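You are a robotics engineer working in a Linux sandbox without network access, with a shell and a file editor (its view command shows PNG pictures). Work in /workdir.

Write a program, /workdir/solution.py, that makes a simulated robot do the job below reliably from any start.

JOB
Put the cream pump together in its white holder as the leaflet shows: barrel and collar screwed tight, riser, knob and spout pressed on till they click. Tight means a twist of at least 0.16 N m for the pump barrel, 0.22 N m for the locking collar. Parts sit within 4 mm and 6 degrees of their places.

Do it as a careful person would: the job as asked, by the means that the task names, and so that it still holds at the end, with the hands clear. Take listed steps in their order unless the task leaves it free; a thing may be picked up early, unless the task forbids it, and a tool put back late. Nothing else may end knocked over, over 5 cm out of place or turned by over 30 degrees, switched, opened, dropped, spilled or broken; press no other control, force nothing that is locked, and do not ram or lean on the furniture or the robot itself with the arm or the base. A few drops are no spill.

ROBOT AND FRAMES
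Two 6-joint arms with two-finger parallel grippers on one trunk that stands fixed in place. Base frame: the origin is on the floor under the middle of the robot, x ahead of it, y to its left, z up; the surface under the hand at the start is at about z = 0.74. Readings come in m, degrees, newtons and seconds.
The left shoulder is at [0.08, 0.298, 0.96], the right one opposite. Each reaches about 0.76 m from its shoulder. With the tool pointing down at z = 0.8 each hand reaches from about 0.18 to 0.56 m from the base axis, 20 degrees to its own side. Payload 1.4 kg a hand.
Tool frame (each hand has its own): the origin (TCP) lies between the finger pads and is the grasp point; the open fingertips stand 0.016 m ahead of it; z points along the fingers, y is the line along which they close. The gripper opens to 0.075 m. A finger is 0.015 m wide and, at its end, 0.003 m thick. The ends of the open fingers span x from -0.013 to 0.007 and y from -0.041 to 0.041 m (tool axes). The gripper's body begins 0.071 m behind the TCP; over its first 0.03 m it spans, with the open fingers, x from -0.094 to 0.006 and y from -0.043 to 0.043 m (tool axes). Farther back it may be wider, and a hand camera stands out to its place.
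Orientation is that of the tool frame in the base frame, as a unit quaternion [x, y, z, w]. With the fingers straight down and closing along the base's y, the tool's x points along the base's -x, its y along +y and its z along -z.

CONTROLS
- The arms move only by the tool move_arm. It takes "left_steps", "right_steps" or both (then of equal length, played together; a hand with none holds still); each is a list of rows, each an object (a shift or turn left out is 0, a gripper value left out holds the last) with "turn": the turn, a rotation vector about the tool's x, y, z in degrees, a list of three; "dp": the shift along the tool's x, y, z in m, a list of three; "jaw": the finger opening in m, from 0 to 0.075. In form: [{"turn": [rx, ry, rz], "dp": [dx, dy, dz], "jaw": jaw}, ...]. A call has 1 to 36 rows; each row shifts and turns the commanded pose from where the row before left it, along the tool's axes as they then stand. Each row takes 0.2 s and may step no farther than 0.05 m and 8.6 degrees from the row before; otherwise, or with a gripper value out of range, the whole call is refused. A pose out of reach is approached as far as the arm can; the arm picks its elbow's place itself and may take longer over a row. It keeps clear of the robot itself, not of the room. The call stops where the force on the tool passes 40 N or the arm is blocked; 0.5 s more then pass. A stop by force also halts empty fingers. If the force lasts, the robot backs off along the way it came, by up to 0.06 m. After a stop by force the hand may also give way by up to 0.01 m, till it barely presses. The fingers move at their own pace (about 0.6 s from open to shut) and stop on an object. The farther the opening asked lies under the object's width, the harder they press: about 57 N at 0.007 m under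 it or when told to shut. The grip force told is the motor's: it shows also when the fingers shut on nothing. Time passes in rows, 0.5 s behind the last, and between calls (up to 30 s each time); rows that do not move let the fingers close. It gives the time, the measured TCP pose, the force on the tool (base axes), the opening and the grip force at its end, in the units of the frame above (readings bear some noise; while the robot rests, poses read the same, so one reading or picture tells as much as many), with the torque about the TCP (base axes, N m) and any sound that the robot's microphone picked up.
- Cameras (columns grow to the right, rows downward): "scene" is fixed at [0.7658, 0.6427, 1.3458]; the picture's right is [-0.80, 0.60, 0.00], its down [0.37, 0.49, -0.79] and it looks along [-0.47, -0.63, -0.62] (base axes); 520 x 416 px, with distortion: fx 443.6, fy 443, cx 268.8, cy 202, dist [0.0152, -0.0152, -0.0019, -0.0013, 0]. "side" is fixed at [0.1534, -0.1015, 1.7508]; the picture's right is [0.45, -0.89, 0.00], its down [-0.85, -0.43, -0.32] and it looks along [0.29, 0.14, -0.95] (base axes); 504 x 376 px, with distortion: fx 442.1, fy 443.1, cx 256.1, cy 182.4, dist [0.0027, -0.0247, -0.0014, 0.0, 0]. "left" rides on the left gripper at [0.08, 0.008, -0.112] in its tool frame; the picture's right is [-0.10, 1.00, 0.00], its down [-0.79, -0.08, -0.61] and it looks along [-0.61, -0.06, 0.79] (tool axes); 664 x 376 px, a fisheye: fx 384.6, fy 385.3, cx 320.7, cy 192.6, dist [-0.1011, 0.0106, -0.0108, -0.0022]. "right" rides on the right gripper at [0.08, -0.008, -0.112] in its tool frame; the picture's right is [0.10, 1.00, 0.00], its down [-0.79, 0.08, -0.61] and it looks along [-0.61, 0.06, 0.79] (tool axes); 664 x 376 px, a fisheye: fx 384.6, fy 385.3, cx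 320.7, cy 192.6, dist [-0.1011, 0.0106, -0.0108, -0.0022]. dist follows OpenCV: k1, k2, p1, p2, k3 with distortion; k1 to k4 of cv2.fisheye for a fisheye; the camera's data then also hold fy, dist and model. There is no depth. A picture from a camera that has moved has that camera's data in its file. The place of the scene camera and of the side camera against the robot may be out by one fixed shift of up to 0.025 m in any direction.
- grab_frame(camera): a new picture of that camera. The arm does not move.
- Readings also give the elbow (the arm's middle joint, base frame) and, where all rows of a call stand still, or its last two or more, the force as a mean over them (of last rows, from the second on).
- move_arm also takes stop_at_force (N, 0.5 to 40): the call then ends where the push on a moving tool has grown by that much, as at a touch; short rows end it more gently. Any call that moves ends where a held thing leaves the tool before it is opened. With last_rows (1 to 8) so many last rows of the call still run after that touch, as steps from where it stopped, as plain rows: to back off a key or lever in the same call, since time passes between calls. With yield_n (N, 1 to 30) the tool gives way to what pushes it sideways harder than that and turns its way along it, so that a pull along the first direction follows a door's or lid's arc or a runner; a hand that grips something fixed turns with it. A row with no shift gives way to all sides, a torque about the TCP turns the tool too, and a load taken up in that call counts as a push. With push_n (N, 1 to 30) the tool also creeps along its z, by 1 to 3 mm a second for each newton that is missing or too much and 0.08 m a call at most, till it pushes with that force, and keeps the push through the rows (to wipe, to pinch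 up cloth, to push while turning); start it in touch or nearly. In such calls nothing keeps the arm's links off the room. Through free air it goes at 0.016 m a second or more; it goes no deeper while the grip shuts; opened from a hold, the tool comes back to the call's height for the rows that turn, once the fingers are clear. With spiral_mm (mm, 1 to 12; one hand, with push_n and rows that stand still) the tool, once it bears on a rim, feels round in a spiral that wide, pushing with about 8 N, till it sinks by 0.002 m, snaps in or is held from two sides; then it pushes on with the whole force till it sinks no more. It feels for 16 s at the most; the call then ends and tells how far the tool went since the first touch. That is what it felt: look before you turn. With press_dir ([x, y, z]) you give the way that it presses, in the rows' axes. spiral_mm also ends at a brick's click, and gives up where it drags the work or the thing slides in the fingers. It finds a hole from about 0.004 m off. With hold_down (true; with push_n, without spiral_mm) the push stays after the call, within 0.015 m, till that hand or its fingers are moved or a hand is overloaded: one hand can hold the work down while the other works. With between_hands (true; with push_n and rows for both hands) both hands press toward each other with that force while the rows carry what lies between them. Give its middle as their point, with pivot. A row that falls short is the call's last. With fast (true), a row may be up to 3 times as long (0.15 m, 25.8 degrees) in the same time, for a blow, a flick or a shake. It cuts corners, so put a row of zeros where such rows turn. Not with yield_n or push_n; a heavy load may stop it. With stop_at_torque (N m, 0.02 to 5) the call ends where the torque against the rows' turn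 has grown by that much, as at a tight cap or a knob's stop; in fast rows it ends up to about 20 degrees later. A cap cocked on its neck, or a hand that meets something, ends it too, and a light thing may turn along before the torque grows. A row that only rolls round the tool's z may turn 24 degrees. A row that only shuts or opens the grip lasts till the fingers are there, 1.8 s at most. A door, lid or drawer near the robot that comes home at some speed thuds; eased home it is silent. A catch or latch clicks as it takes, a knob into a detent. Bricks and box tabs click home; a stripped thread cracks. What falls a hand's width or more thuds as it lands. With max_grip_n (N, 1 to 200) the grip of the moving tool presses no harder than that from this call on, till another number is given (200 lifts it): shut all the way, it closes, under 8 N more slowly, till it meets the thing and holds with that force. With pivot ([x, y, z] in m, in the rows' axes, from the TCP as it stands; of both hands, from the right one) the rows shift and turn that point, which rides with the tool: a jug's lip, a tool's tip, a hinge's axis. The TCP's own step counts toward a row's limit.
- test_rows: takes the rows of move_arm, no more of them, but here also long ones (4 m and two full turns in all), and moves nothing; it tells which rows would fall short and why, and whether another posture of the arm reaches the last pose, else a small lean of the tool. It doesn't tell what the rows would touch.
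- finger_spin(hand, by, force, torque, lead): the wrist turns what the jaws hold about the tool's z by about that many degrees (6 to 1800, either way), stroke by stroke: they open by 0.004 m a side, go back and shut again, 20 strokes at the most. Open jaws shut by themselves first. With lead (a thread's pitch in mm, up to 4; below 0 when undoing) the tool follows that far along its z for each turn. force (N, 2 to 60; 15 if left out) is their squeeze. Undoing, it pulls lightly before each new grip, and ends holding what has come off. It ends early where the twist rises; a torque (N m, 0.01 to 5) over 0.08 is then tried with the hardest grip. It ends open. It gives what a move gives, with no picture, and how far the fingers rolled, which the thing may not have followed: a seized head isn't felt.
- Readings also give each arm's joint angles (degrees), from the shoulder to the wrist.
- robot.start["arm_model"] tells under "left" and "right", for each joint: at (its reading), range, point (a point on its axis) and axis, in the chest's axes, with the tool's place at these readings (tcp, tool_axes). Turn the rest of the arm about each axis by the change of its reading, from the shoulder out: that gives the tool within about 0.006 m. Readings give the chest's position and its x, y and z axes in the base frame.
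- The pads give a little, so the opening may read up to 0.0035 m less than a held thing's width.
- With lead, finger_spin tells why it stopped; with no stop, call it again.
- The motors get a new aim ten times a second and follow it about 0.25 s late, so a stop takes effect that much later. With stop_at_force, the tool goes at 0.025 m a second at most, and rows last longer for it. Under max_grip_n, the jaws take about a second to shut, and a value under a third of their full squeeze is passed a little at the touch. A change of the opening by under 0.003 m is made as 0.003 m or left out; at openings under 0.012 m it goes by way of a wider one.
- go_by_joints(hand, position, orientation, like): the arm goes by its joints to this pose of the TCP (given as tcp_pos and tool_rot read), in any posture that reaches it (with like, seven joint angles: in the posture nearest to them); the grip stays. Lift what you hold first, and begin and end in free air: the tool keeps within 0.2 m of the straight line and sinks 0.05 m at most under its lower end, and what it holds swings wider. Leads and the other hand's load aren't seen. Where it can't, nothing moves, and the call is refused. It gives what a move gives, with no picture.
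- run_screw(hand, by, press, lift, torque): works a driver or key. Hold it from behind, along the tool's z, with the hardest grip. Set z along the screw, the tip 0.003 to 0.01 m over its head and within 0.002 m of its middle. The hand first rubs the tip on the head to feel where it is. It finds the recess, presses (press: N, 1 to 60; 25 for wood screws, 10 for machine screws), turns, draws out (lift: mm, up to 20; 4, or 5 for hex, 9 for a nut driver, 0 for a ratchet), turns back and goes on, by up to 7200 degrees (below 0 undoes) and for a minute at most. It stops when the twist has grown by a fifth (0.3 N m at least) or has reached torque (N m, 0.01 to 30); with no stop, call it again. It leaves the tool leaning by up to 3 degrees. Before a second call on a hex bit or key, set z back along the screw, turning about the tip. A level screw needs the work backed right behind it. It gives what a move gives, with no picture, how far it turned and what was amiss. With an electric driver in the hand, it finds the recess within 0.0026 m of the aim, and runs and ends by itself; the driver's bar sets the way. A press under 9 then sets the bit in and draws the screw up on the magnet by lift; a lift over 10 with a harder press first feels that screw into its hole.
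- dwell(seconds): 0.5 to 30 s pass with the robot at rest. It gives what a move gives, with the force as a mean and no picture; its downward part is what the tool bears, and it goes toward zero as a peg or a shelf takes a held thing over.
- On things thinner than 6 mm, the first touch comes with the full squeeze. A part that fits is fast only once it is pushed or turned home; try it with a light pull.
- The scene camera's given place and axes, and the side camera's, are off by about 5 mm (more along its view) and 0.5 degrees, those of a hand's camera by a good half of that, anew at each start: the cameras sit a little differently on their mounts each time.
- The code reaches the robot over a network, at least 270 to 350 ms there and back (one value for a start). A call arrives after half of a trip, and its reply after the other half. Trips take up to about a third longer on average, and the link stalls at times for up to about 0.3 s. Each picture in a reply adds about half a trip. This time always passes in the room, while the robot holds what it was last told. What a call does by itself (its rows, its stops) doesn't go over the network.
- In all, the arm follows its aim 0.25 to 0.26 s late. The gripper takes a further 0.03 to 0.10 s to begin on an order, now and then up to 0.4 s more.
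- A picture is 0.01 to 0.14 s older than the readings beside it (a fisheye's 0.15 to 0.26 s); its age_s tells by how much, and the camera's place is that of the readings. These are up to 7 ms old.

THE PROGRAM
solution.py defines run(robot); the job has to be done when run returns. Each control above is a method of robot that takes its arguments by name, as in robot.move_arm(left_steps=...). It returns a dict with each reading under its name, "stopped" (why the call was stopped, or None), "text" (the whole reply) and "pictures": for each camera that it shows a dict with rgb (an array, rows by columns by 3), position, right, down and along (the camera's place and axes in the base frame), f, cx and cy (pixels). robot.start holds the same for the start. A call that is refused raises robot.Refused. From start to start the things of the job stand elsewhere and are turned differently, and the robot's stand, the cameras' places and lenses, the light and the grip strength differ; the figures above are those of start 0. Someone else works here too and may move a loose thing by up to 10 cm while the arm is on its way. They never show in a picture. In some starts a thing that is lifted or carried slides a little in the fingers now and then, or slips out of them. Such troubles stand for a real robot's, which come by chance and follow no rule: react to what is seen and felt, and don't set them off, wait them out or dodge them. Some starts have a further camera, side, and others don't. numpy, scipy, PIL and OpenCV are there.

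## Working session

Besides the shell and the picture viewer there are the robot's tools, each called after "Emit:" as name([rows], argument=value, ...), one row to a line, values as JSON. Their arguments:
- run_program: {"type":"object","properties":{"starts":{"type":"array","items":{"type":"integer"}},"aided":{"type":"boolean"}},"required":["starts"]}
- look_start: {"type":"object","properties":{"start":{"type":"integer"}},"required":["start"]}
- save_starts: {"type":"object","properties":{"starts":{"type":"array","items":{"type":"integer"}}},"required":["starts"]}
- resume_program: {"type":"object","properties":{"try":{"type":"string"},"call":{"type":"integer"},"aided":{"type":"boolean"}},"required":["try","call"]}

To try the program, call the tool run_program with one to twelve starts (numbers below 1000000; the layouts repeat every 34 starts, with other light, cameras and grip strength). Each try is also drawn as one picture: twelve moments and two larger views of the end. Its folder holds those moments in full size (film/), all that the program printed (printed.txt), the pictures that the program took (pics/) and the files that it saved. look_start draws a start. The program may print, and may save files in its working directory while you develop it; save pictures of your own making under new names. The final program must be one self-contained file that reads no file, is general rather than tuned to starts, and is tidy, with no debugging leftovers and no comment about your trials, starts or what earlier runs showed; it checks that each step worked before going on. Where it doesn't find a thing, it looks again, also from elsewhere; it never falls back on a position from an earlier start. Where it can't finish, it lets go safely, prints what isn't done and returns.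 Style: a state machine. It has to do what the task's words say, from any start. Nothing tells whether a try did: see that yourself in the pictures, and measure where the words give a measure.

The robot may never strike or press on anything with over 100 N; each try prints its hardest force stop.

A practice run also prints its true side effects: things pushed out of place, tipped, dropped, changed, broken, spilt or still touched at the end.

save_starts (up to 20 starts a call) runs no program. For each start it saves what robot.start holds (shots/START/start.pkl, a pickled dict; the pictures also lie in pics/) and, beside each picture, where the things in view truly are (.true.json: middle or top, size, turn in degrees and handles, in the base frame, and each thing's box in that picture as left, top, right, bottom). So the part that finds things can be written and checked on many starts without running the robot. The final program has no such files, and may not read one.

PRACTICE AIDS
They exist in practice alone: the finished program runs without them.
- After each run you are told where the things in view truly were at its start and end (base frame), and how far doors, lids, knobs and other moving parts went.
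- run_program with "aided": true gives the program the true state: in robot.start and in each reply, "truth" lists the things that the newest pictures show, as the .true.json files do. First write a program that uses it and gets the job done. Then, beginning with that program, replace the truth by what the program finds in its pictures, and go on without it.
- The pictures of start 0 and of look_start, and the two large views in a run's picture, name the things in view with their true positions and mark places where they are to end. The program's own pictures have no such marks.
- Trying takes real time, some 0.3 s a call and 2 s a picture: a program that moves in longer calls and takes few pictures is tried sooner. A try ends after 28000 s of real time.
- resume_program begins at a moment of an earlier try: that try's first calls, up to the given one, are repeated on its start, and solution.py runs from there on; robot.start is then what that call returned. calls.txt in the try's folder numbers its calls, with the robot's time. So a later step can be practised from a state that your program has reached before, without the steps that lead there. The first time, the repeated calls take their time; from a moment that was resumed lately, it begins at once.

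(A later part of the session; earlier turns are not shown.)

```bash
cd /workdir; cat src/35_hand.py src/38_terrain.py src/40_world.py src/50_arm.py
```

```text
def camera_pose(data):
    axes = np.array([data["right"], data["down"], data["along"]], float).T
    return pose(Rotation.from_matrix(axes).as_matrix(), data["position"])


class Hand:
    """The true tool frame. The arm's base is a little off its place, and each joint is off its
    reading by a constant, by its sag under the weight beyond it, and by some play that changes
    as the arm moves."""
    OFFSETS = np.array([0.1, 1.5, 1.5, 2.5, 1.5, 3.5]) * DEG
    SAG, SAG_SPREAD = np.array([1, 3.5, 5, 5]) * DEG, np.array([1, 4, 4, 4]) * DEG
    PLAY = np.array([0.2, 0.2, 0.2, 0.25, 0.25, 0.25]) * DEG

    def __init__(self, belief, name, start):
        self.belief, self.name, self.side = belief, name, 1 if name == "left" else -1
        self.nominal = Kinematics(shifted(0.06, 0.3 * self.side, 0.96))
        self.base = Frame(belief, None, self.nominal.base, spread(1.2, 10))
        model = start["arm_model"][name]
        tool = pose(Rotation.from_matrix(np.array(model["tool_axes"]).T).as_matrix(),
                    np.add(model["tcp"], start["chest position"]))
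        self.mount = inverse(tool) @ camera_pose(start["pictures"][name])
        self.lens = Lens(start["pictures"][name])
        self.errors = np.r_[np.zeros(6), self.SAG, np.zeros(6)]
        self.part = belief.enrol(self, np.r_[self.OFFSETS, self.SAG_SPREAD, self.PLAY])
        self.play = slice(self.part.stop - 6, self.part.stop)
        self.joints = np.array([0, 30, 100, 50, 0, 0]) * DEG
        belief.constrain(self.jacobian()[3:], 4 * MM)
        self.reading, self.joints = tool, self.nominal.solve(tool)
        self.gap = start[name + "_finger_gap"]
        self.camera = Frame(belief, self, self.mount.copy(), spread(0.2, (1.8, 1.8, 3.8)))

    @property
    def kinematics(self):
        return Kinematics(self.base.local)

    def influence(self, joints):
        """How the errors act on the joints in this posture."""
        _, shoulder, elbow, wrist, yaw, _, tool = self.nominal.links(joints)
        masses = [(carry(tool, (-0.04, 0, -0.11)), 1.0), (0.4 * elbow[:3, 3] + 0.6 * wrist[:3, 3], 1.0),
                  (0.5 * shoulder[:3, 3] + 0.5 * elbow[:3, 3], 1.4)]
        hinges = (shoulder, 1, 3), (elbow, 1, 2), (wrist, 1, 1), (yaw, 0, 1)
        loads = [np.cross(EZ, sum(mass * (point - frame[:3, 3]) for point, mass in masses[:count]))
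                 @ frame[:3, axis] for frame, axis, count in hinges]
        return np.c_[np.eye(6), np.eye(6)[:, 1:5] * (np.array(loads) - (0.7, 0.38, 0, 0)), np.eye(6)]

    def posture(self):
        """The true joint angles."""
        return self.joints + self.influence(self.joints) @ self.errors

    def reading_at(self, posture):
        """What the tool's pose will read in this true posture."""
        joints = posture
        for _ in range(2):
            joints = posture - self.influence(joints) @ self.errors
        return self.nominal.forward(joints)

    def leeway(self, postures):
        """How far the joint nearest to its limit is from it. The elbow's last degrees count for
        less, as they add little reach."""
        offsets = self.errors[:6]
        spare = np.minimum(postures - np.maximum(offsets, 0) - LOWEST, HIGHEST - postures + np.minimum(offsets, 0))
        bend = postures[..., 2] - max(offsets[2], 0) - LOWEST[2]
        spare[..., 2] = np.minimum(spare[..., 2], 0.5 * bend * abs(bend))
        return np.nan_to_num(spare, nan=-1).min(-1)

    def pose(self):
        return self.kinematics.forward(self.posture())

    def jacobian(self):
        joints = self.kinematics.rates(self.posture()) @ self.influence(self.joints)
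        return joints @ self.belief.rows(self.part) + adjoint(seen(self, self.base)) @ self.base.jacobian()

    def nudge(self, step):
        self.errors = self.errors + step

    def wobble(self):
        rates = self.belief.rows(self.play).T * self.PLAY
        return rates @ rates.T

    def arrive(self, reading, gap):
        """Takes a new reading. The farther the arm went, the less is known of its play."""
        joints = self.nominal.solve(reading, 0)
        moved = np.maximum(abs(joints - self.joints) - 0.1 * DEG, 0)
        kept = np.exp(-(moved / (15 * DEG)) ** 1.5 - (moved.max() / (40 * DEG)) ** 1.5)
        self.reading, self.joints, self.gap = reading, joints, gap
        self.errors[-6:] *= kept
        self.belief.rewrite(self.play, kept[:, None] * self.belief.rows(self.play),
                            np.diag((1 - kept ** 2) * self.PLAY ** 2))

    def pieces(self, posture=None, gap=None):
        """The shapes of hand and arm with their poses, in one posture or in several."""
        links = self.kinematics.links(self.posture() if posture is None else posture)
        half = (self.gap if gap is None else gap) / 2
        return [(CAMERA, links[-1]), (PALM, links[-1]),
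                *((shape, links[-1] @ shifted(y=side * half)) for side, shape in FINGERS.items()),
                *((shape, links[index]) for index, shape in LINKS.items())]


class Terrain:
    """The height of all that stands in the way, on a grid, widened by several margins."""
    MARGINS = (1, 2, 4, 7, 12, 20, 32)

    def __init__(self, pieces, beneath=None, widest=MARGINS[-1]):
        points = np.clip(np.vstack([carry(place, shape.skin)[:, :2] for shape, place in pieces]),
                         (0.04, -0.7), (0.86, 0.7))
        self.beneath, self.corner = beneath, (points.min(0) - 0.04).round(3)
        self.size = np.rint((points.max(0) + 0.04 - self.corner) / MM).astype(int)
        heights = np.full(self.size, TABLE, np.float32)
        for shape, place in pieces:
            self.stamp(heights, shape, place)
        kernels = [cv2.getStructuringElement(kind, (3, 3)) for kind in (cv2.MORPH_RECT, cv2.MORPH_CROSS)]
        levels = []
        for margin in range(1, widest + 1):
            heights = cv2.dilate(heights, kernels[margin % 2])
            if margin in self.MARGINS:
                levels.append(heights)
        self.levels = cv2.merge(levels).reshape(-1, len(levels))

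    def cells(self, points):
        return np.clip(np.rint((points[..., :2] - self.corner) / MM).astype(int), 0, self.size - 1)

    def stamp(self, heights, shape, place):
        cells = self.cells(carry(place, shape.skin))
        low, high = np.maximum(cells.min(0) - 2, 0), np.minimum(cells.max(0) + 3, self.size)
        coarse = 1 if shape.step < 5 * MM else 3
        grid = np.moveaxis(np.mgrid[low[0]:high[0]:coarse, low[1]:high[1]:coarse], 0, -1)
        sky = place[:3, 3] + 1000 * EZ
        floor = np.pad(grid.reshape(-1, 2) * MM + self.corner, ((0, 0), (0, 1)))
        eye, rays = carry(inverse(place), sky), (floor - sky) @ place[:3, :3] / sky[2]
        depth = np.full(len(rays), np.inf)
        for solid in shape.solids:
            enter, leave = solid.crossing(eye, rays)
            depth = np.where(enter < leave, np.minimum(depth, enter), depth)
        for cut in shape.cuts if shape is HOLDER else ():
            enter, leave = cut.crossing(eye, rays)
            depth = np.where(enter < leave, np.maximum(depth, leave), depth)
        tops = (sky[2] - depth).reshape(grid.shape[:2]).repeat(coarse, 0).repeat(coarse, 1)
        patch = heights[low[0]:high[0], low[1]:high[1]]
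        np.maximum(patch, tops[:patch.shape[0], :patch.shape[1]], out=patch)

    def floors(self, points):
        """For each margin, the highest top within it of each point."""
        cells = self.cells(points)
        tops = self.levels.take(cells[..., 0] * self.size[1] + cells[..., 1], 0)
        return np.maximum(tops, self.beneath.floors(points)) if self.beneath else tops

    def clearance(self, points):
        room = points[..., 2:].astype(np.float32) - self.floors(points)
        return np.minimum(room, np.float32(MM) * np.array(self.MARGINS, np.float32)).max(-1)

    def room(self, hand, postures, gap, load=None):
        """For each posture, the least clearance of the arm beyond what its parts need. `load` is
        a shape with its pose in the hand."""
        if not len(postures):
            return np.zeros(0)
        pieces = hand.pieces(postures, gap)
        tools = pieces[0][1]
        clouds = [(shape.skin, places) for shape, places in pieces]
        clouds += [(FINGERTIPS[side], tools @ shifted(y=side * gap / 2)) for side in FINGERTIPS]
        least = np.full(len(postures), np.inf)
        for points, places in clouds:
            alive = least > -3 * MM
            need = 0.05 * length(carry_all(places[:1], points)[0] - carry(tools[0], 0.01 * EZ))
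            need = np.minimum(np.maximum(need - 0.025 * gap, 0), 12 * MM)
            spare = self.clearance(carry_all(places[alive], points)) - need
            least[alive] = np.minimum(least[alive], spare.min(1))
        if load:
            points = carry_all(tools @ load[1], load[0].skin)
            least = np.minimum(least, self.clearance(points).min(1))
        return least


SHAPES = {"holder": HOLDER, "left board": BOARD, "right board": BOARD, "leaflet": LEAFLET,
          "body": BODY, "first ball": BALL, "second ball": BALL, "barrel": BARREL, "riser": RISER,
          "spring": SPRING, "plunger": PLUNGER, "cover": COVER, "collar": COLLAR, "knob": KNOB,
          "spout": SPOUT}
FITTINGS = {"left board": LEFT_RESTS, "right board": RIGHT_RESTS, "holder": SCREWS}
GOOD_FIT = 0.42
WORKPLACE = 0.51    # how far the parts may lie to either side of the holder


class View:
    """A picture with its camera's frame and the pieces of the robot that may be in it."""

    def __init__(self, world, hand, picture):
        self.hand, self.camera, self.picture = hand, hand.camera, picture
        back = inverse(hand.camera.pose())
        self.robot = [(shape, back @ place) for shape, place in hand.pieces()[1:4] + world.other(hand).pieces()]

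    def keep(self):
        """Gives the view a frame of its own, so that it stays of use when the hand moves on."""
        self.camera = Frame(self.hand.belief, self.camera, np.eye(4), np.zeros(6))
        self.camera.attach(None)
        return self

    def wobble(self):
        if self.camera is self.hand.camera:
            return self.hand.wobble()
        return self.camera.unseen_move(spread(0.2, 1), self.camera.pose())

    def shows(self, thing):
        points = carry(seen(self.camera, thing), thing.shape.skin[::7])
        return (self.picture.shows(self.picture.project(points)) & (length(points) < 0.45)).mean() > 0.1


class World:
    def __init__(self, start):
        self.belief = Belief()
        self.hands = {name: Hand(self.belief, name, start) for name in ("left", "right")}
        self.things = {name: Thing(self.belief, name, shape) for name, shape in SHAPES.items()}

    def known(self):
        return [thing for thing in self.things.values() if thing.known]

    def loose(self):
        """The parts that aren't built in yet."""
        return [thing for thing in self.things.values() if thing.shape in GRIPS and thing.parent is None]

    def pieces(self, but=()):
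        """The shapes of the known things with their poses."""
        things = [thing for thing in self.known() if thing not in but]
        return ([(thing.shape, thing.pose()) for thing in things]
                + [(FITTINGS[thing.name], thing.pose()) for thing in things if thing.name in FITTINGS])

    def other(self, hand):
        return self.hands["right" if hand.name == "left" else "left"]

    def middle(self):
        """The y of the middle of this job's place. Others work to both sides of it."""
        return self.things["holder"].pose()[1, 3]

    def terrain(self, but=(), hand=None):
        """What is in the way: the things, the surroundings and perhaps one hand with its arm."""
        neighbours = [(NEIGHBOUR, shifted(y=self.middle() + side * (WORKPLACE + 0.21))) for side in (-1, 1)]
        return Terrain([(CHEST, np.eye(4)), (NECK, np.eye(4)), *neighbours, *self.pieces(but),
                        *(hand.pieces() if hand else ())])

    def screens(self, view, but=()):
        """All that may hide something in a view, in its camera's frame."""
        back, pieces = inverse(view.camera.pose()), self.pieces(but)
        if any(thing.shape is BODY and thing.held() for thing in but):
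            pieces.append((POCKET, self.things["holder"].pose()))
        return [(shape, back @ place) for shape, place in pieces] + view.robot

    def fit(self, sights, wobble):
        """Fits things to views all together. Each sight is a view and a thing."""
        guesses = [(view.picture, thing.shape, seen(view.camera, thing), self.screens(view, [thing]))
                   for view, thing in sights]
        rows = np.vstack([self.belief.between(view.camera, thing)[1] for view, thing in sights])
        slack = block_diag(*(slack_of(*guess[1:3]) for guess in guesses))
        return fit_outlines(guesses, rows @ (self.belief.covariance + 6 * wobble) @ rows.T + slack)

    def match(self, sights, wobble):
        """Fits things to views, and learns from those that fit."""
        fits = self.fit(sights, wobble)
        good = [((view.camera, thing), fit, slack_of(thing.shape, fit.relative))
                for (view, thing), fit in zip(sights, fits) if fit.share > GOOD_FIT]
        if good:
            pairs, good_fits, slacks = zip(*good)
            self.belief.observe(pairs, good_fits, block_diag(*slacks), wobble)
        return fits

    def learn(self, view, *things):
        """Places the camera by the things at rest, and then fits each of these."""
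        resting = [thing for thing in self.known() if not thing.held() and thing not in things
                   and thing.shape is not LEAFLET and view.shows(thing)]
        anchors = [thing for thing in resting + list(things) if not thing.held() and thing.shape is not BALL]
        fits = dict(zip(anchors, self.match([(view, thing) for thing in anchors], view.wobble()))) if anchors else {}
        for thing in things:
            if thing not in fits or fits[thing].share < GOOD_FIT:
                wobble = thing.wobble() + (thing.parent.wobble() if thing.held() and thing.parent is not view.hand else 0)
                fits[thing], = self.match([(view, thing)], wobble)
        return [fits[thing] for thing in things]

    def match_fingers(self, hand, picture):
        """Learns from the fingers in the picture how the camera sits on the hand."""
        jaws = Shape("dark", finger(-1, picture.gap / MM) + finger(1, picture.gap / MM))
        relative, rows = self.belief.between(hand.camera, hand)
        slack = np.diag(spread(0.1, 0.15) ** 2)
        prior = 2 * rows @ self.belief.covariance @ rows.T + slack
        fit, = fit_outlines([(picture, jaws, relative, [(PALM, relative)])], prior)
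        if fit.share > 0.4:
            self.belief.observe([(hand.camera, hand)], [fit], slack, 0)
        return fit


# ---------------------------------------------------------------------------------------------
# Moving an arm.
# ---------------------------------------------------------------------------------------------

class Setback(Exception):
    """Something did not go as planned, and the step has to be tried anew."""


OPEN, SHUT = 0.075, 0.0


def joint_line(start, end, step=5 * DEG):
    count = 1 + int(abs(end - start).max() / step)
    return np.linspace(start, end, count + 1)[1:]


class Arm:
    def __init__(self, robot, world, hand):
        self.robot, self.world, self.hand, self.name = robot, world, hand, hand.name
        self.command, self.reply = hand.reading, robot.start
        self.halted = self.clicked = False
        self.partner = self.load = self.grasp = self.origin = None
        self.parking = np.array([45 * hand.side, -12, 108, 66, 0, 0]) * DEG

    def call(self, control, **arguments):
        reply = self.reply = getattr(self.robot, control)(**arguments)
        for name, hand in self.world.hands.items():
            turn = Rotation.from_quat(reply[name + "_tool_rot"]).as_matrix()
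            hand.arrive(pose(turn, reply[name + "_tcp_pos"]), reply[name + "_finger_gap"])
        self.halted = bool(reply["stopped"]) or "out of reach" in reply["text"]
        if self.halted:
            self.command = self.hand.reading
        self.clicked |= "snap" in str(reply.get("heard"))
        if self.load and self.hand.gap < 5 * MM:
            thing, self.load = self.load, None
            thing.lose()
            raise Setback(f"the {thing.name} slipped out of the fingers")

    def force(self):
        return np.array(self.reply[self.name + "_force"])

    def torque_about(self, point):
        """The torque with which the tool turns clockwise about an upright through this point."""
        lever = self.hand.pose()[:3, 3] - point
        return (self.reply[self.name + "_wrist_torque"] + np.cross(lever, self.force()))[2]

    def tool_for(self, place):
        """The tool pose that brings the held thing to this pose."""
        return place @ inverse(self.load.local)

    def play(self, commands, step=0.04, jaw=None, rest=0, **options):
        """Sends the command through these poses. Tells whether it was halted on the way."""
        rows = []
        for goal in commands:
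            whole = to_twist(inverse(self.command) @ goal)
            count = 1 + int(max(length(whole[:3]) / (8 * DEG), length(whole[3:]) / step))
            for remaining in range(count, 0, -1):
                twist = to_twist(inverse(self.command) @ goal) / remaining
                self.command = self.command @ from_twist(twist)
                rows.append({"turn": (twist[:3] / DEG).tolist(), "dp": twist[3:].tolist()})
        rows += [{"turn": [0, 0, 0], "dp": [0, 0, 0]} for _ in range(rest)]
        if jaw is not None:
            rows[0]["jaw"] = float(np.clip(jaw, SHUT, OPEN))
        for first in range(0, len(rows), 36):
            options[self.name + "_steps"] = rows[first:first + 36]
            self.call("move_arm", **options)
            if self.halted:
                break
        return self.halted

    def strain(self):
        """How far the tool is held off its command, in base axes. The arm acts like a spring."""
        return self.hand.reading[:3, 3] - self.command[:3, 3]

    def trim(self, share=0.6):
        """In free air, takes what the tool is off its command for an error of the joints."""
        self.command = blend(self.command, self.hand.reading, share)

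    def posture_for(self, tool):
        posture = self.hand.kinematics.solve(tool)
        if self.hand.leeway(posture) < 0:
            raise Setback(f"out of the {self.name} arm's reach")
        return posture

    def glide(self, *tools, **options):
        """Moves through these true poses in straight lines."""
        return self.play([self.hand.reading_at(self.posture_for(tool)) for tool in tools], **options)

    def push(self, *shifts, **options):
        """Shifts the command from where it stands to each of these offsets in turn."""
        return self.play([shifted(*shift) @ self.command for shift in shifts], **options)

    def settle(self, tool, within=0.6 * MM, point=(0, 0, 0), tries=5):
        """Glides through free air till this point of the tool is there; height matters less."""
        for _ in range(tries):
            miss = (carry(tool, point) - carry(self.hand.pose(), point)) * (1, 1, 0.4)
            turn = to_twist(inverse(self.hand.pose()) @ tool)[:3]
            if length(miss) < within and length(turn) < 0.7 * DEG:
                break
            if self.glide(tool, step=0.015) or length(self.strain()) > 8 * MM:
                raise Setback(f"the {self.name} hand met something")
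            self.trim()

    def jaws(self, gap, **options):
        self.play([self.command], jaw=gap, **options)
        return self.hand.gap

    def ease(self):
        """Stops pressing."""
        if length(self.strain()) > 2 * MM:
            self.play([self.hand.reading], step=5 * MM)

    def release(self, support):
        """Leaves the held thing on another or on the table, and lifts the hand clear."""
        self.ease()
        self.load.attach(support)
        self.load = None
        self.jaws(self.hand.gap + 0.011)
        self.follow(self.way_up(self.hand.posture())[1:3])

    def back_off(self):
        """Lifts the empty hand out from among things."""
        self.ease()
        way = self.way_up(self.hand.posture())
        if len(way) > 1 and self.world.terrain().room(self.hand, way[:1], self.hand.gap) < 5 * MM:
            self.follow(way[1:3])

    def way_up(self, posture):
        """Postures above this one, 20 mm apart, with the tool leaning out where it has to."""
        kinematics, way = self.hand.kinematics, [posture]
        leans = [turned((np.sin(posture[0]), -np.cos(posture[0]), 0), lean * DEG) for lean in range(25)]
        while len(way) < 13:
            tool = shifted(z=0.02) @ kinematics.forward(way[-1])
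            postures = kinematics.solve(np.array([about(tool[:3, 3], lean) @ tool for lean in leans]))
            fine = self.hand.leeway(postures) > min(3 * DEG, self.hand.leeway(way[-1]))
            if not fine.any() or tool[2, 3] > 1.08:
                break
            way.append(postures[fine.argmax()])
        return np.array(way)

    def route(self, goal, jaw=None):
        """Two lists of postures that lead to the goal: up, and then across and down while the
        fingers go to `jaw`. None if all ways are blocked."""
        terrain = self.world.terrain([self.load], self.world.other(self.hand))
        load, gap = self.load and (self.load.shape, self.load.local), self.hand.gap
        gaps = [gap] if jaw is None or abs(jaw - gap) < 3 * MM else np.linspace(gap, jaw, 3)

        def room(postures, openings):
            return np.min([terrain.room(self.hand, postures, opening, load) for opening in openings], 0)

        def passable(way, openings):
            rooms = room(way, openings)
            return np.flatnonzero(np.minimum.accumulate(rooms) >= min(rooms[0], 0) - 2 * MM)

        up, down = self.way_up(self.hand.posture()), self.way_up(goal)
        pairs = sorted(itertools.product(passable(up, gaps[:1]), passable(down, gaps)), key=sum)
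        leaving, arriving = room(up, gaps), room(down, gaps)
        for need, (rise, fall) in itertools.product((12 * MM, 5 * MM, 0), pairs):
            if (min(leaving[rise], arriving[fall]) >= need
                    and room(joint_line(up[rise], down[fall], 2 * DEG), gaps).min() >= need):
                first = int(np.argmax(np.minimum.accumulate(leaving[rise::-1])[::-1] >= need))
                way = [*up[1:rise + 1], *joint_line(up[rise], down[fall]), *down[:fall][::-1]]
                return way[:first * (len(gaps) > 1)], way[first * (len(gaps) > 1):]
        return None

    def go(self, goal, jaw=None):
        """Goes to a posture through free air, if there is a way."""
        route = self.route(goal, jaw)
        if route:
            if route[0]:
                self.follow(route[0])
            self.follow(route[1], jaw=jaw)
            if jaw is not None and abs(self.hand.gap - jaw) > 6 * MM:
                self.jaws(jaw)
        return route is not None

    def travel(self, goal, jaw=None):
        """Goes to a posture, after the other arm has made way if it must."""
        if not self.go(goal, jaw):
            self.partner.park()
            if not self.go(goal, jaw):
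                raise Setback(f"no free way for the {self.name} arm")

    def follow(self, postures, **options):
        if self.play([self.hand.reading_at(posture) for posture in postures], rest=2, **options):
            raise Setback(f"the {self.name} arm was stopped")
        self.trim(0.8)

    def above(self, tool, gap, need):
        """The lowest posture over this pose at which the empty hand has that much room."""
        way = self.way_up(self.posture_for(tool))
        roomy = self.world.terrain().room(self.hand, way, gap) > need
        return way[roomy.argmax() if roomy.any() else -1]

    def parked(self):
        return bool(abs(self.hand.posture() - self.parking).max() < 5 * DEG)

    def park(self):
        if not self.parked():
            self.go(self.parking)

    def eye(self):
        return self.hand.camera.pose()[:3, 3]

    def picture(self):
        data = self.robot.grab_frame(camera=self.name)["pictures"][self.name]
        self.hand.arrive(camera_pose(data) @ inverse(self.hand.mount), self.hand.gap)
        return Picture(data, self.hand.gap)
```

```bash
cd /workdir; cat src/55_grasp.py src/65_steps.py src/68_plan.py src/70_cell.py
```

```text
# ---------------------------------------------------------------------------------------------
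# Choosing grasps and viewpoints.
# ---------------------------------------------------------------------------------------------

@dataclass(frozen=True)
class Grip:
    """A place to hold a part by (millimetres): round about its z, or flat across its y."""
    point: tuple
    width: float
    cost: float = 0
    round: bool = True


GRIPS = {
    BODY: (Grip((RISER_X, 0, 33), 31.8, 0.3), Grip((8, 0, 16), 36, round=False)),
    BALL: (Grip((0, 0, 7), 14),),
    BARREL: (Grip((0, 0, 70), 41.2), Grip((0, 0, 50), 41.2, 0.1), Grip((0, 0, 25), 41.2, 1.5)),
    RISER: (Grip((0, 0, 94), 22), Grip((0, 0, 65), 22, 0.1), Grip((0, 0, 35), 22, 1.5)),
    SPRING: (Grip((0, 0, 45), 24), Grip((0, 0, 32), 24, 0.3), Grip((0, 0, 14), 24, 1.5)),
    PLUNGER: (Grip((0, 0, 53), 13.9), Grip((0, 0, 40), 13.9, 0.3), Grip((0, 0, 7), 25.6, 1.5)),
    COVER: (Grip((3, 0, 8), 56.2, round=False), Grip((-25, 0, 8), 56.2, 0.5, False),
            Grip((30, 0, 8), 56.2, 0.5, False)),
    COLLAR: (Grip((0, 0, 12), 49.5),),
    KNOB: (Grip((0, 0, 18), 35.3),),
    SPOUT: (Grip((0, 0, 17), 24.4),),
}
SYMMETRIC = BALL, BARREL, RISER, SPRING, PLUNGER, COLLAR, KNOB
FINGERTIP = 16 * MM
TURNS = 24          # so many grasps in a row differ only by a turn about a round part's z


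@dataclass
class Grasp:
    tool: np.ndarray        # in the part's axes
    point: np.ndarray
    width: float
    cost: float
    round: bool

    @property
    def opening(self):
        return min(self.width + 0.012, OPEN)


@lru_cache
def grasps_of(shape):
    grasps, down = [], turned(EY, np.pi)
    depths = {11: 0, 7.5: 0.2, 4.5: 0.6} if shape is not BALL else {4.5: 0, 2.5: 0.5}
    for grip, depth, pitch in itertools.product(GRIPS[shape], depths, range(-170, 181, 10)):
        point = np.array(grip.point) * MM
        lean = down @ turned(EY, pitch * DEG) @ shifted(z=depth * MM - FINGERTIP)
        grasps += [Grasp(shifted(*point) @ turned(EZ, azimuth * DEG) @ lean, point, grip.width * MM,
                         grip.cost + depths[depth], grip.round)
                   for azimuth in range(0, 360, 360 // TURNS if grip.round else 180)]
    return grasps


def rate_grasps(hand, grasps, place, terrain, lift):
    """The cost of each grasp on a part at this pose, where the hand comes and goes from above."""
    tools = place @ np.array([grasp.tool for grasp in grasps])
    postures = hand.kinematics.solve(tools)
    leeway = np.minimum(hand.leeway(postures), hand.leeway(hand.kinematics.solve(shifted(z=lift) @ tools)))
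    tilt, slope = np.arccos(np.clip(-tools[:, 2, 2], -1, 1)), abs(tools[:, 2, 1])
    fine = (leeway > 3 * DEG) & (tilt < 85 * DEG) & (slope < 0.4)
    room, openings = np.full(len(grasps), -1.0), np.array([grasp.opening for grasp in grasps])
    for opening in np.unique(openings[fine]):
        group = fine & (openings == opening)
        room[group] = terrain.room(hand, postures[group], opening)
    shaky = 3 * np.exp((30 - postures[:, 2] / DEG) / 10)       # a stretched arm is hard to steer
    cost = ((tilt / (55 * DEG)) ** 2 + 8 * slope ** 2 + 2 * np.exp(-leeway / (10 * DEG)) + shaky
            + 1.5 * np.exp(-np.maximum(room, -3 * MM) / (2 * MM)) + [grasp.cost / 2 for grasp in grasps])
    return np.where(room > -1.5 * MM, cost, np.inf)


@lru_cache
def camera_rosette():
    """Directions to look along, each with the ways that the camera may be turned on it."""
    sights = np.array([turned(EZ, azimuth * DEG) @ turned(EY, elevation * DEG) @ pose(np.c_[-EY, -EZ, EX])
                       for azimuth in range(0, 360, 15) for elevation in (12, 22, 35, 50, 65, 85)])
    turns = np.array([turned(EZ, spin * DEG) @ turned(EY, aside * DEG) @ turned(EX, -above * DEG)
                      for spin in range(-180, 180, 30) for aside, above in ((0, 3), (0, 14), (-25, 12), (25, 12))])
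    return (sights[:, None] @ turns).reshape(-1, 4, 4), sights[:, :3, 2].repeat(len(turns), 0)


def hidden_by(pieces, eye, points):
    rays = points.reshape(-1, 3) - eye
    depths = [shape.thickness(carry(inverse(place), eye), rays @ place[:3, :3], 0, 1) for shape, place in pieces]
    return (sum(depths, np.zeros(len(rays))) > 0).reshape(points.shape[:-1])


def crosswise(eye, points, slope=0.45):
    """A preference for looking down at these points across another eye's line of sight."""
    theirs = unit((points.mean(0) - eye) * (1, 1, 0))
    return lambda views: 1.5 * ((views @ theirs) / length(views[:, :2])) ** 2 + 4 * (views[:, 2] + slope) ** 2


def viewpoints(world, hand, points, preference, but=(), gap=OPEN):
    """Postures from which a hand's camera sees these points, the best first. `preference` gives
    the cost of looking along each of several directions."""
    centre, reaches = points.mean(0), (0.16, 0.19, 0.23, 0.3)
    cameras, views = (np.concatenate([array] * len(reaches)) for array in camera_rosette())
    distances = np.repeat(reaches, len(views) // len(reaches))
    cameras[:, :3, 3] = centre - views * distances[:, None]
    postures = hand.kinematics.solve(cameras @ inverse(hand.camera.local))
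    leeway = hand.leeway(postures)
    cameras, views, distances, postures, leeway = (array[leeway > 4 * DEG] for array in
                                                   (cameras, views, distances, postures, leeway))
    local = (points - cameras[:, None, :3, 3]) @ cameras[:, :3, :3]
    own = [(shape, inverse(hand.camera.pose()) @ place) for shape, place in hand.pieces(gap=gap)[1:4]]
    hidden = ~hand.lens.shows(hand.lens.project(local), 20) | hidden_by(own, np.zeros(3), local)
    cost = (preference(views) + distances / 0.1 + np.exp(-leeway / (8 * DEG))
            + 0.15 * abs(postures - hand.posture()).max(1))
    order, chosen = np.argsort(cost + 4 * hidden.mean(1)), {}
    other, terrain = world.other(hand).pieces(), world.terrain()
    other_arm, screens = Terrain(other), other + world.pieces(but)
    for group in np.array_split(order, 1 + len(order) // 1000):
        if len(chosen) < 60:
            group = group[other_arm.room(hand, postures[group], gap) > 18 * MM]
            for index in group[terrain.room(hand, postures[group], gap) > 8 * MM]:
                eye = cameras[index, :3, 3]
                if tuple(eye) not in chosen and len(chosen) < 60:
                    unseen = hidden[index] | hidden_by(screens, eye, points)
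                    chosen[tuple(eye)] = cost[index] + 4 * unseen.mean(), index
    return [postures[index] for _, index in sorted(chosen.values())]


@dataclass(frozen=True)
class Step:
    """One step of the leaflet. Heights are in millimetres above the part's seat."""
    part: str
    base: str           # the thing that it goes on or in
    seat: tuple         # in the axes of the base
    clear: float        # from this height up it is clear of the rest
    low: float          # the hand lowers it to this height
    means: str          # what takes it from there to its seat: "weight", "screw" or "press"
    play: tuple = (0.15, 0.2, 0.7)      # on its seat: degrees, millimetres sideways and in height
    gleam: tuple = ()   # of a part that ends deep within the pump: its shiny top's radius and height

    @property
    def local(self):
        return shifted(*np.multiply(self.seat, MM))


STEPS = (
    Step("body", "holder", (0, 0, 1), 9, 0, "weight", (0.5, 0.6, 0.4)),
    Step("first ball", "body", (BARREL_X, 0, 14), 16.4, 16, "weight", gleam=(1, 12)),
    Step("second ball", "body", (RISER_X, 0, 8), 33.5, 33, "weight", gleam=(1, 12)),
    Step("barrel", "body", (BARREL_X, 0, 20.2), 10.2, 9, "screw"),
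    Step("riser", "body", (RISER_X, 0, 26.4), 15.1, 2, "press"),
    Step("spring", "barrel", (0, 0, 10), 91, 62, "weight", gleam=(11, 54)),
    Step("plunger", "barrel", (0, 0, 64.8), 36.2, 0, "weight", (2, 1, 2)),
    Step("cover", "body", (0, 0, 95), 55, 0, "weight", (5.5, 1, 3)),
    Step("collar", "barrel", (0, 0, 87.6), 52.5, 9, "screw"),
    Step("knob", "plunger", (0, 0, 65.5), 9.5, 2, "press"),
    Step("spout", "riser", (0, 0, 108.6), 12.6, 2, "press"),
)




# ---------------------------------------------------------------------------------------------
# Planning how to bring a part somewhere, if need be by setting it down on the way.
# ---------------------------------------------------------------------------------------------

@dataclass
class Carry:
    """One leg of a part's way: the hand, its grasp, and the part's pose at the end."""
    cost: float
    hand: Hand
    grasp: Grasp
    goal: np.ndarray
    to_seat: bool


class Planner:
    """A graph whose nodes are poses of one part. Two are linked where one grasp serves in both."""
    LEG = 1.5           # the cost of picking a part up once more

    def __init__(self, world, thing, without=()):
        thing.straighten()
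        self.world, self.thing, self.shape = world, thing, thing.shape
        self.hands, self.grasps = list(world.hands.values()), grasps_of(thing.shape)
        self.terrain = world.terrain([thing, *without])
        self.start = self.rate(thing.pose())

    def rate(self, place, lift=0.03):
        """The costs by hand, by grasp, and by the turn about its z that makes no odds to a round part."""
        terrain = Terrain([(self.shape, place)], self.terrain)
        costs = np.array([rate_grasps(hand, self.grasps, place, terrain, lift) for hand in self.hands])
        return costs.reshape(2, -1, TURNS if self.shape in SYMMETRIC else 1)

    def rate_seat(self, step, seat):
        lowest = step.low if step.means == "weight" else 0
        costs = self.rate(seat @ shifted(z=lowest * MM), (step.clear - lowest + 18) * MM)
        if step.means == "screw":
            stroke = (np.isfinite(costs).sum(-1, keepdims=True) - 1) * 360 / TURNS
            costs = costs + np.where(stroke >= 60, 200 / np.maximum(stroke, 1), np.inf)
        return costs

    def free_spots(self, reach, shunned):
        """Level spots with room for the part, on the table or a board, away from these points."""
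        tops, boards = self.terrain.floors(BENCH)[..., 1], [thing for thing in self.world.known() if thing.shape is BOARD]
        span = [thing.centre()[1] for thing in boards]
        usable = (BENCH[..., 0] < 0.6) & (abs(BENCH[..., 1] - np.mean(span)) < np.ptp(span) / 2 + 0.13)
        room = np.max([cv2.distanceTransform(np.uint8(usable & (abs(tops - level) < 2 * MM)), cv2.DIST_L2, 5) * 4 * MM
                       for level in (TABLE, TABLE + 8 * MM)], 0)
        for point in shunned:
            room[length(BENCH - point[:2]) < 0.13] = 0
        scores = np.where(room > reach + 8 * MM, np.minimum(room, reach + 0.05) - 0.2 * abs(BENCH[..., 0] - 0.34), -1)
        spots = []
        while len(spots) < 10 and scores.max() > -1:
            spot = np.unravel_index(scores.argmax(), scores.shape)
            spots.append(np.r_[BENCH[spot], tops[spot]])
            scores[length(BENCH - BENCH[spot]) < 0.09] = -1
        return spots

    def stops(self, attitude, shunned=()):
        """Poses in this attitude at which the part can be left, each with its costs."""
        place = resting(self.shape, attitude)
        reach = length(carry(place, self.shape.skin)[:, :2]).max()
        yaws = [0] if self.shape in SYMMETRIC and abs(place[2, 2]) > 0.99 else range(0, 360, 45)
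        places = [shifted(*spot) @ turned(EZ, yaw * DEG) @ place for spot in self.free_spots(reach, shunned) for yaw in yaws]
        return [(place, self.rate(place)) for place in places]

    def cheapest(self, goals, stops, to_seat):
        """The first leg of the cheapest way to one of the goals."""
        nodes = goals + stops
        costs = np.array([rated.min(-1) for _, rated in nodes])
        costs += np.reshape([length(place[:2, 3] - self.thing.pose()[:2, 3]) for place, _ in nodes], (-1, 1, 1))
        remaining = np.r_[np.zeros(len(goals)), np.full(len(stops), np.inf)]
        for _ in range(3):
            onward = (costs + remaining[:, None, None]).min(0)
            remaining = np.minimum(remaining, (costs + onward).min((1, 2)) + self.LEG)
        totals = self.start.min(-1) + costs + remaining[:, None, None]
        node, hand, kind = np.unravel_index(totals.argmin(), totals.shape)
        first, last = (self.grasps[kind * rated.shape[-1] + rated[hand, kind].argmin()]
                       for rated in (self.start, nodes[node][1]))
        goal = nodes[node][0] @ last.tool @ inverse(first.tool)
        return Carry(totals.min(), self.hands[hand], first, goal, to_seat and node < len(goals))

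    def to_seat(self, step, seat):
        goals, stops = [(seat, self.rate_seat(step, seat))], []
        best = self.cheapest(goals, stops, True)
        if np.isfinite(self.start).any() and np.isfinite(goals[0][1]).any():
            for attitude, place in enumerate(ATTITUDES[self.shape]):
                if best.cost > (5 if attitude == 0 else 11) and place is not INVERTED:
                    stops += self.stops(attitude)
                    best = self.cheapest(goals, stops, True)
        return best

    def aside(self, shunned):
        """The way to any spot away from these points."""
        goals = []
        for attitude in range(len(ATTITUDES[self.shape])) if np.isfinite(self.start).any() else ():
            goals += self.stops(attitude, shunned)
            if goals and (best := self.cheapest(goals, [], False)).cost < 12:
                return best
        return None

    def in_place(self, step):
        """The hand and the grasp for fastening the part where it stands."""
        costs = self.rate_seat(step, self.thing.pose()).reshape(2, -1)
        if not np.isfinite(costs).any():
            raise Setback(f"no way to grip the {step.part} in the pump")
        hand, grasp = np.unravel_index(costs.argmin(), costs.shape)
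        return self.hands[hand], self.grasps[grasp]


def on_holder(world, thing):
    points = carry(seen(world.things["holder"], thing), thing.shape.skin)
    return (abs(points[:, :2]) < (0.064, 0.035)).all(1).any()


def boxed_in(world, thing):
    """Whether the pump will stand in the way of picking this part up when its turn comes."""
    places = {"holder": world.things["holder"].pose()}
    if length(thing.centre() - places["holder"][:3, 3]) > 0.2:
        return False
    for step in itertools.takewhile(lambda step: step.part != thing.name, STEPS):
        places[step.part] = places[step.base] @ step.local
    planner = Planner(world, thing, world.loose())
    planner.terrain = Terrain([(SHAPES[name], place) for name, place in places.items()], planner.terrain)
    return planner.rate(thing.pose()).min() > max(planner.start.min() + 1.5, 4)


def choose_carry(world, step, seat):
    """The thing to pick up next for this step, and its way: the part, or what is in its way."""
    part = world.things[step.part]
    others = [thing for thing in world.loose() if thing.known and thing is not part]
    shunned = [world.things["holder"].centre(), part.centre()]
    for thing in others:
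        if on_holder(world, thing) or boxed_in(world, thing):
            if way := Planner(world, thing).aside(shunned):
                return thing, way
    direct = Planner(world, part).to_seat(step, seat)
    if direct.cost > 16:
        for thing in sorted(others, key=lambda thing: length(shunned - thing.centre()).min())[:4]:
            if Planner(world, part, [thing]).to_seat(step, seat).cost < direct.cost - 4:
                if way := Planner(world, thing).aside(shunned):
                    return thing, way
    if direct.cost == np.inf or any(on_holder(world, thing) for thing in others):
        raise Setback(f"no way to bring the {step.part}")
    return part, direct


# ---------------------------------------------------------------------------------------------
# Skills: looking, picking up and putting down.
# ---------------------------------------------------------------------------------------------

# Postures of the left arm from which its camera sees its half of the table.
SURVEY = np.array([[-40, 5, 110, 80, -10, -45], [-20, 40, 65, 65, 20, -90], [-5, 5, 120, 45, 40, -100],
                   [25, 35, 80, 60, 35, -95], [5, 35, 65, 80, -20, 95], [-30, 35, 80, 65, -40, 95],
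                   [-10, -15, 135, 50, -40, 90], [-40, -25, 150, 25, -35, 95]]) * DEG
NARROW = 0.014      # an opening at which the fingers hide little


class Handler:
    def __init__(self, robot):
        self.world = World(robot.start)
        self.things = self.world.things
        self.arms = {name: Arm(robot, self.world, hand) for name, hand in self.world.hands.items()}
        for name, arm in self.arms.items():
            arm.partner = self.arms[self.world.other(arm.hand).name]
            self.world.match_fingers(arm.hand, Picture(robot.start["pictures"][name], arm.hand.gap))
        self.chance = np.random.default_rng(0)

    def calibrate(self):
        for arm in self.arms.values():
            arm.jaws(NARROW)
            self.world.match_fingers(arm.hand, arm.picture())

    def survey(self, variety):
        """Looks over the whole table. `variety` moves the viewpoints off their usual places."""
        views = []
        try:
            for arm in self.arms.values():
                arm.park()
            for arm in self.arms.values():
                side = arm.hand.side
                for posture in SURVEY * (side, 1, 1, 1, side, side):
                    posture = posture + variety * self.chance.uniform(-1, 1, 6) * (10, 0, 0, 4, 8, 15) * DEG
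                    if arm.go(posture, NARROW):
                        views.append(View(self.world, arm.hand, arm.picture()).keep())
                arm.park()
            if views:
                take_stock(self.world, views)
        finally:
            self.world.belief.dismiss(len(views))

    def look(self, arm, *things):
        return self.world.learn(View(self.world, arm.hand, arm.picture()), *things)

    def sees(self, arm, thing):
        """Looks for a thing where it is believed to be, and then farther round."""
        view = View(self.world, arm.hand, arm.picture())
        if thing.shape is BALL and not thing.held():
            self.world.learn(view)
            merit, place = spot_ball(self.world, [view], thing, thing.pose(), 12)
            if merit > 0:
                thing.reset(view.camera, inverse(view.camera.pose()) @ place)
                thing.attach(None)
                thing.doubt(0.1, (1.2, 1.2, 0.7))
            return merit > 0
        fit, = self.world.learn(view, thing)
        if fit.share < GOOD_FIT:
            fit, = self.world.match([(view, thing)], 12 * thing.wobble())
        return fit.share > GOOD_FIT

    def watch(self, arm, points, but, preference, skip=0):
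        """Brings an arm's camera to where it sees these points."""
        postures = viewpoints(self.world, arm.hand, points, preference, but)
        return any(arm.go(posture, OPEN) for posture in (postures[skip:] + postures[:skip])[:6])

    def seek(self, arm, thing):
        """Looks for a thing from where the hand is, and failing that from elsewhere."""
        points = thing.landmarks()
        return (self.sees(arm, thing)
                or self.watch(arm, points, [thing], crosswise(arm.eye(), points, 0.7)) and self.sees(arm, thing))

    def grip(self, arm, thing, grasp):
        def tool(height=0.0):
            return shifted(z=height) @ thing.pose() @ grasp.tool

        def come_above():
            arm.travel(arm.above(tool(), grasp.opening, 12 * MM), grasp.opening)
            return arm.hand.posture()

        arm.partner.park()
        above = come_above()
        thing.doubt((1, 1, 2), (2, 2, 0.5))
        if not self.seek(arm, thing):
            thing.lose()
            raise Setback(f"the {thing.name} is not where it was")
        if abs(arm.hand.posture() - above).max() > 10 * DEG:
            come_above()
        if self.world.terrain().room(arm.hand, arm.posture_for(tool())[None], grasp.opening) < -2.5 * MM:
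            raise Setback(f"no room to grip the {thing.name}")
        for height in (0.012, 0):
            arm.settle(tool(height), 1.5 * MM, tries=2)
            self.look(arm, thing)
        arm.settle(tool(), 1 * MM, tries=3)
        if not -0.0045 < arm.jaws(SHUT) - grasp.width < 0.002:
            arm.jaws(grasp.opening)
            thing.lose()
            raise Setback(f"missed the {thing.name}")
        self.take_over(arm, thing, grasp)

    @staticmethod
    def take_over(arm, thing, grasp):
        """The pads have drawn the part into their middle, and parallel to them."""
        local, origin = seen(arm.hand, thing), thing.pose()
        point = carry(local, grasp.point)
        across = unit(EY - local[:3, 2] * local[1, 2]) if grasp.round else local[:3, :3] @ grasp.tool[:3, 1]
        thing.reset(arm.hand, shifted(y=-point[1]) @ about(point, swing(across, EY)) @ local)
        thing.loosen(spread((1, 2, 1.5), (1, 0.3, 1)), arm.hand.pose() @ shifted(*point * (1, 0, 1)))
        arm.load, arm.grasp, arm.origin = thing, grasp, origin

    def pick(self, arm, thing, grasp):
        self.grip(arm, thing, grasp)
        arm.glide(shifted(z=0.028) @ arm.hand.pose(), step=0.01)
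        arm.trim()
        self.check_hold(arm)

    def check_hold(self, arm):
        """A held thing may slide between the pads."""
        arm.load.loosen(spread((0.3, 2, 0.3), (2, 0.1, 2)), arm.hand.pose())
        return self.sees(arm, arm.load)

    def bring(self, arm, place):
        """Carries the held thing to this pose in free air."""
        arm.travel(arm.posture_for(arm.tool_for(place)))
        self.check_hold(arm)

    def set_down(self, arm, place):
        thing = arm.load
        self.bring(arm, shifted(z=0.025) @ place)
        arm.settle(arm.tool_for(shifted(z=0.008) @ place), 1.5 * MM, tries=3)
        for _ in range(12):
            if (arm.push(-2 * MM * EZ, step=1.1 * MM) or arm.strain()[2] > 3.5 * MM
                    or thing.centre()[2] < carry(place, thing.shape.centre)[2] - 1.5 * MM):
                break
        arm.release(None)
        thing.doubt(2, 1.5)
        self.sees(arm, thing)
```

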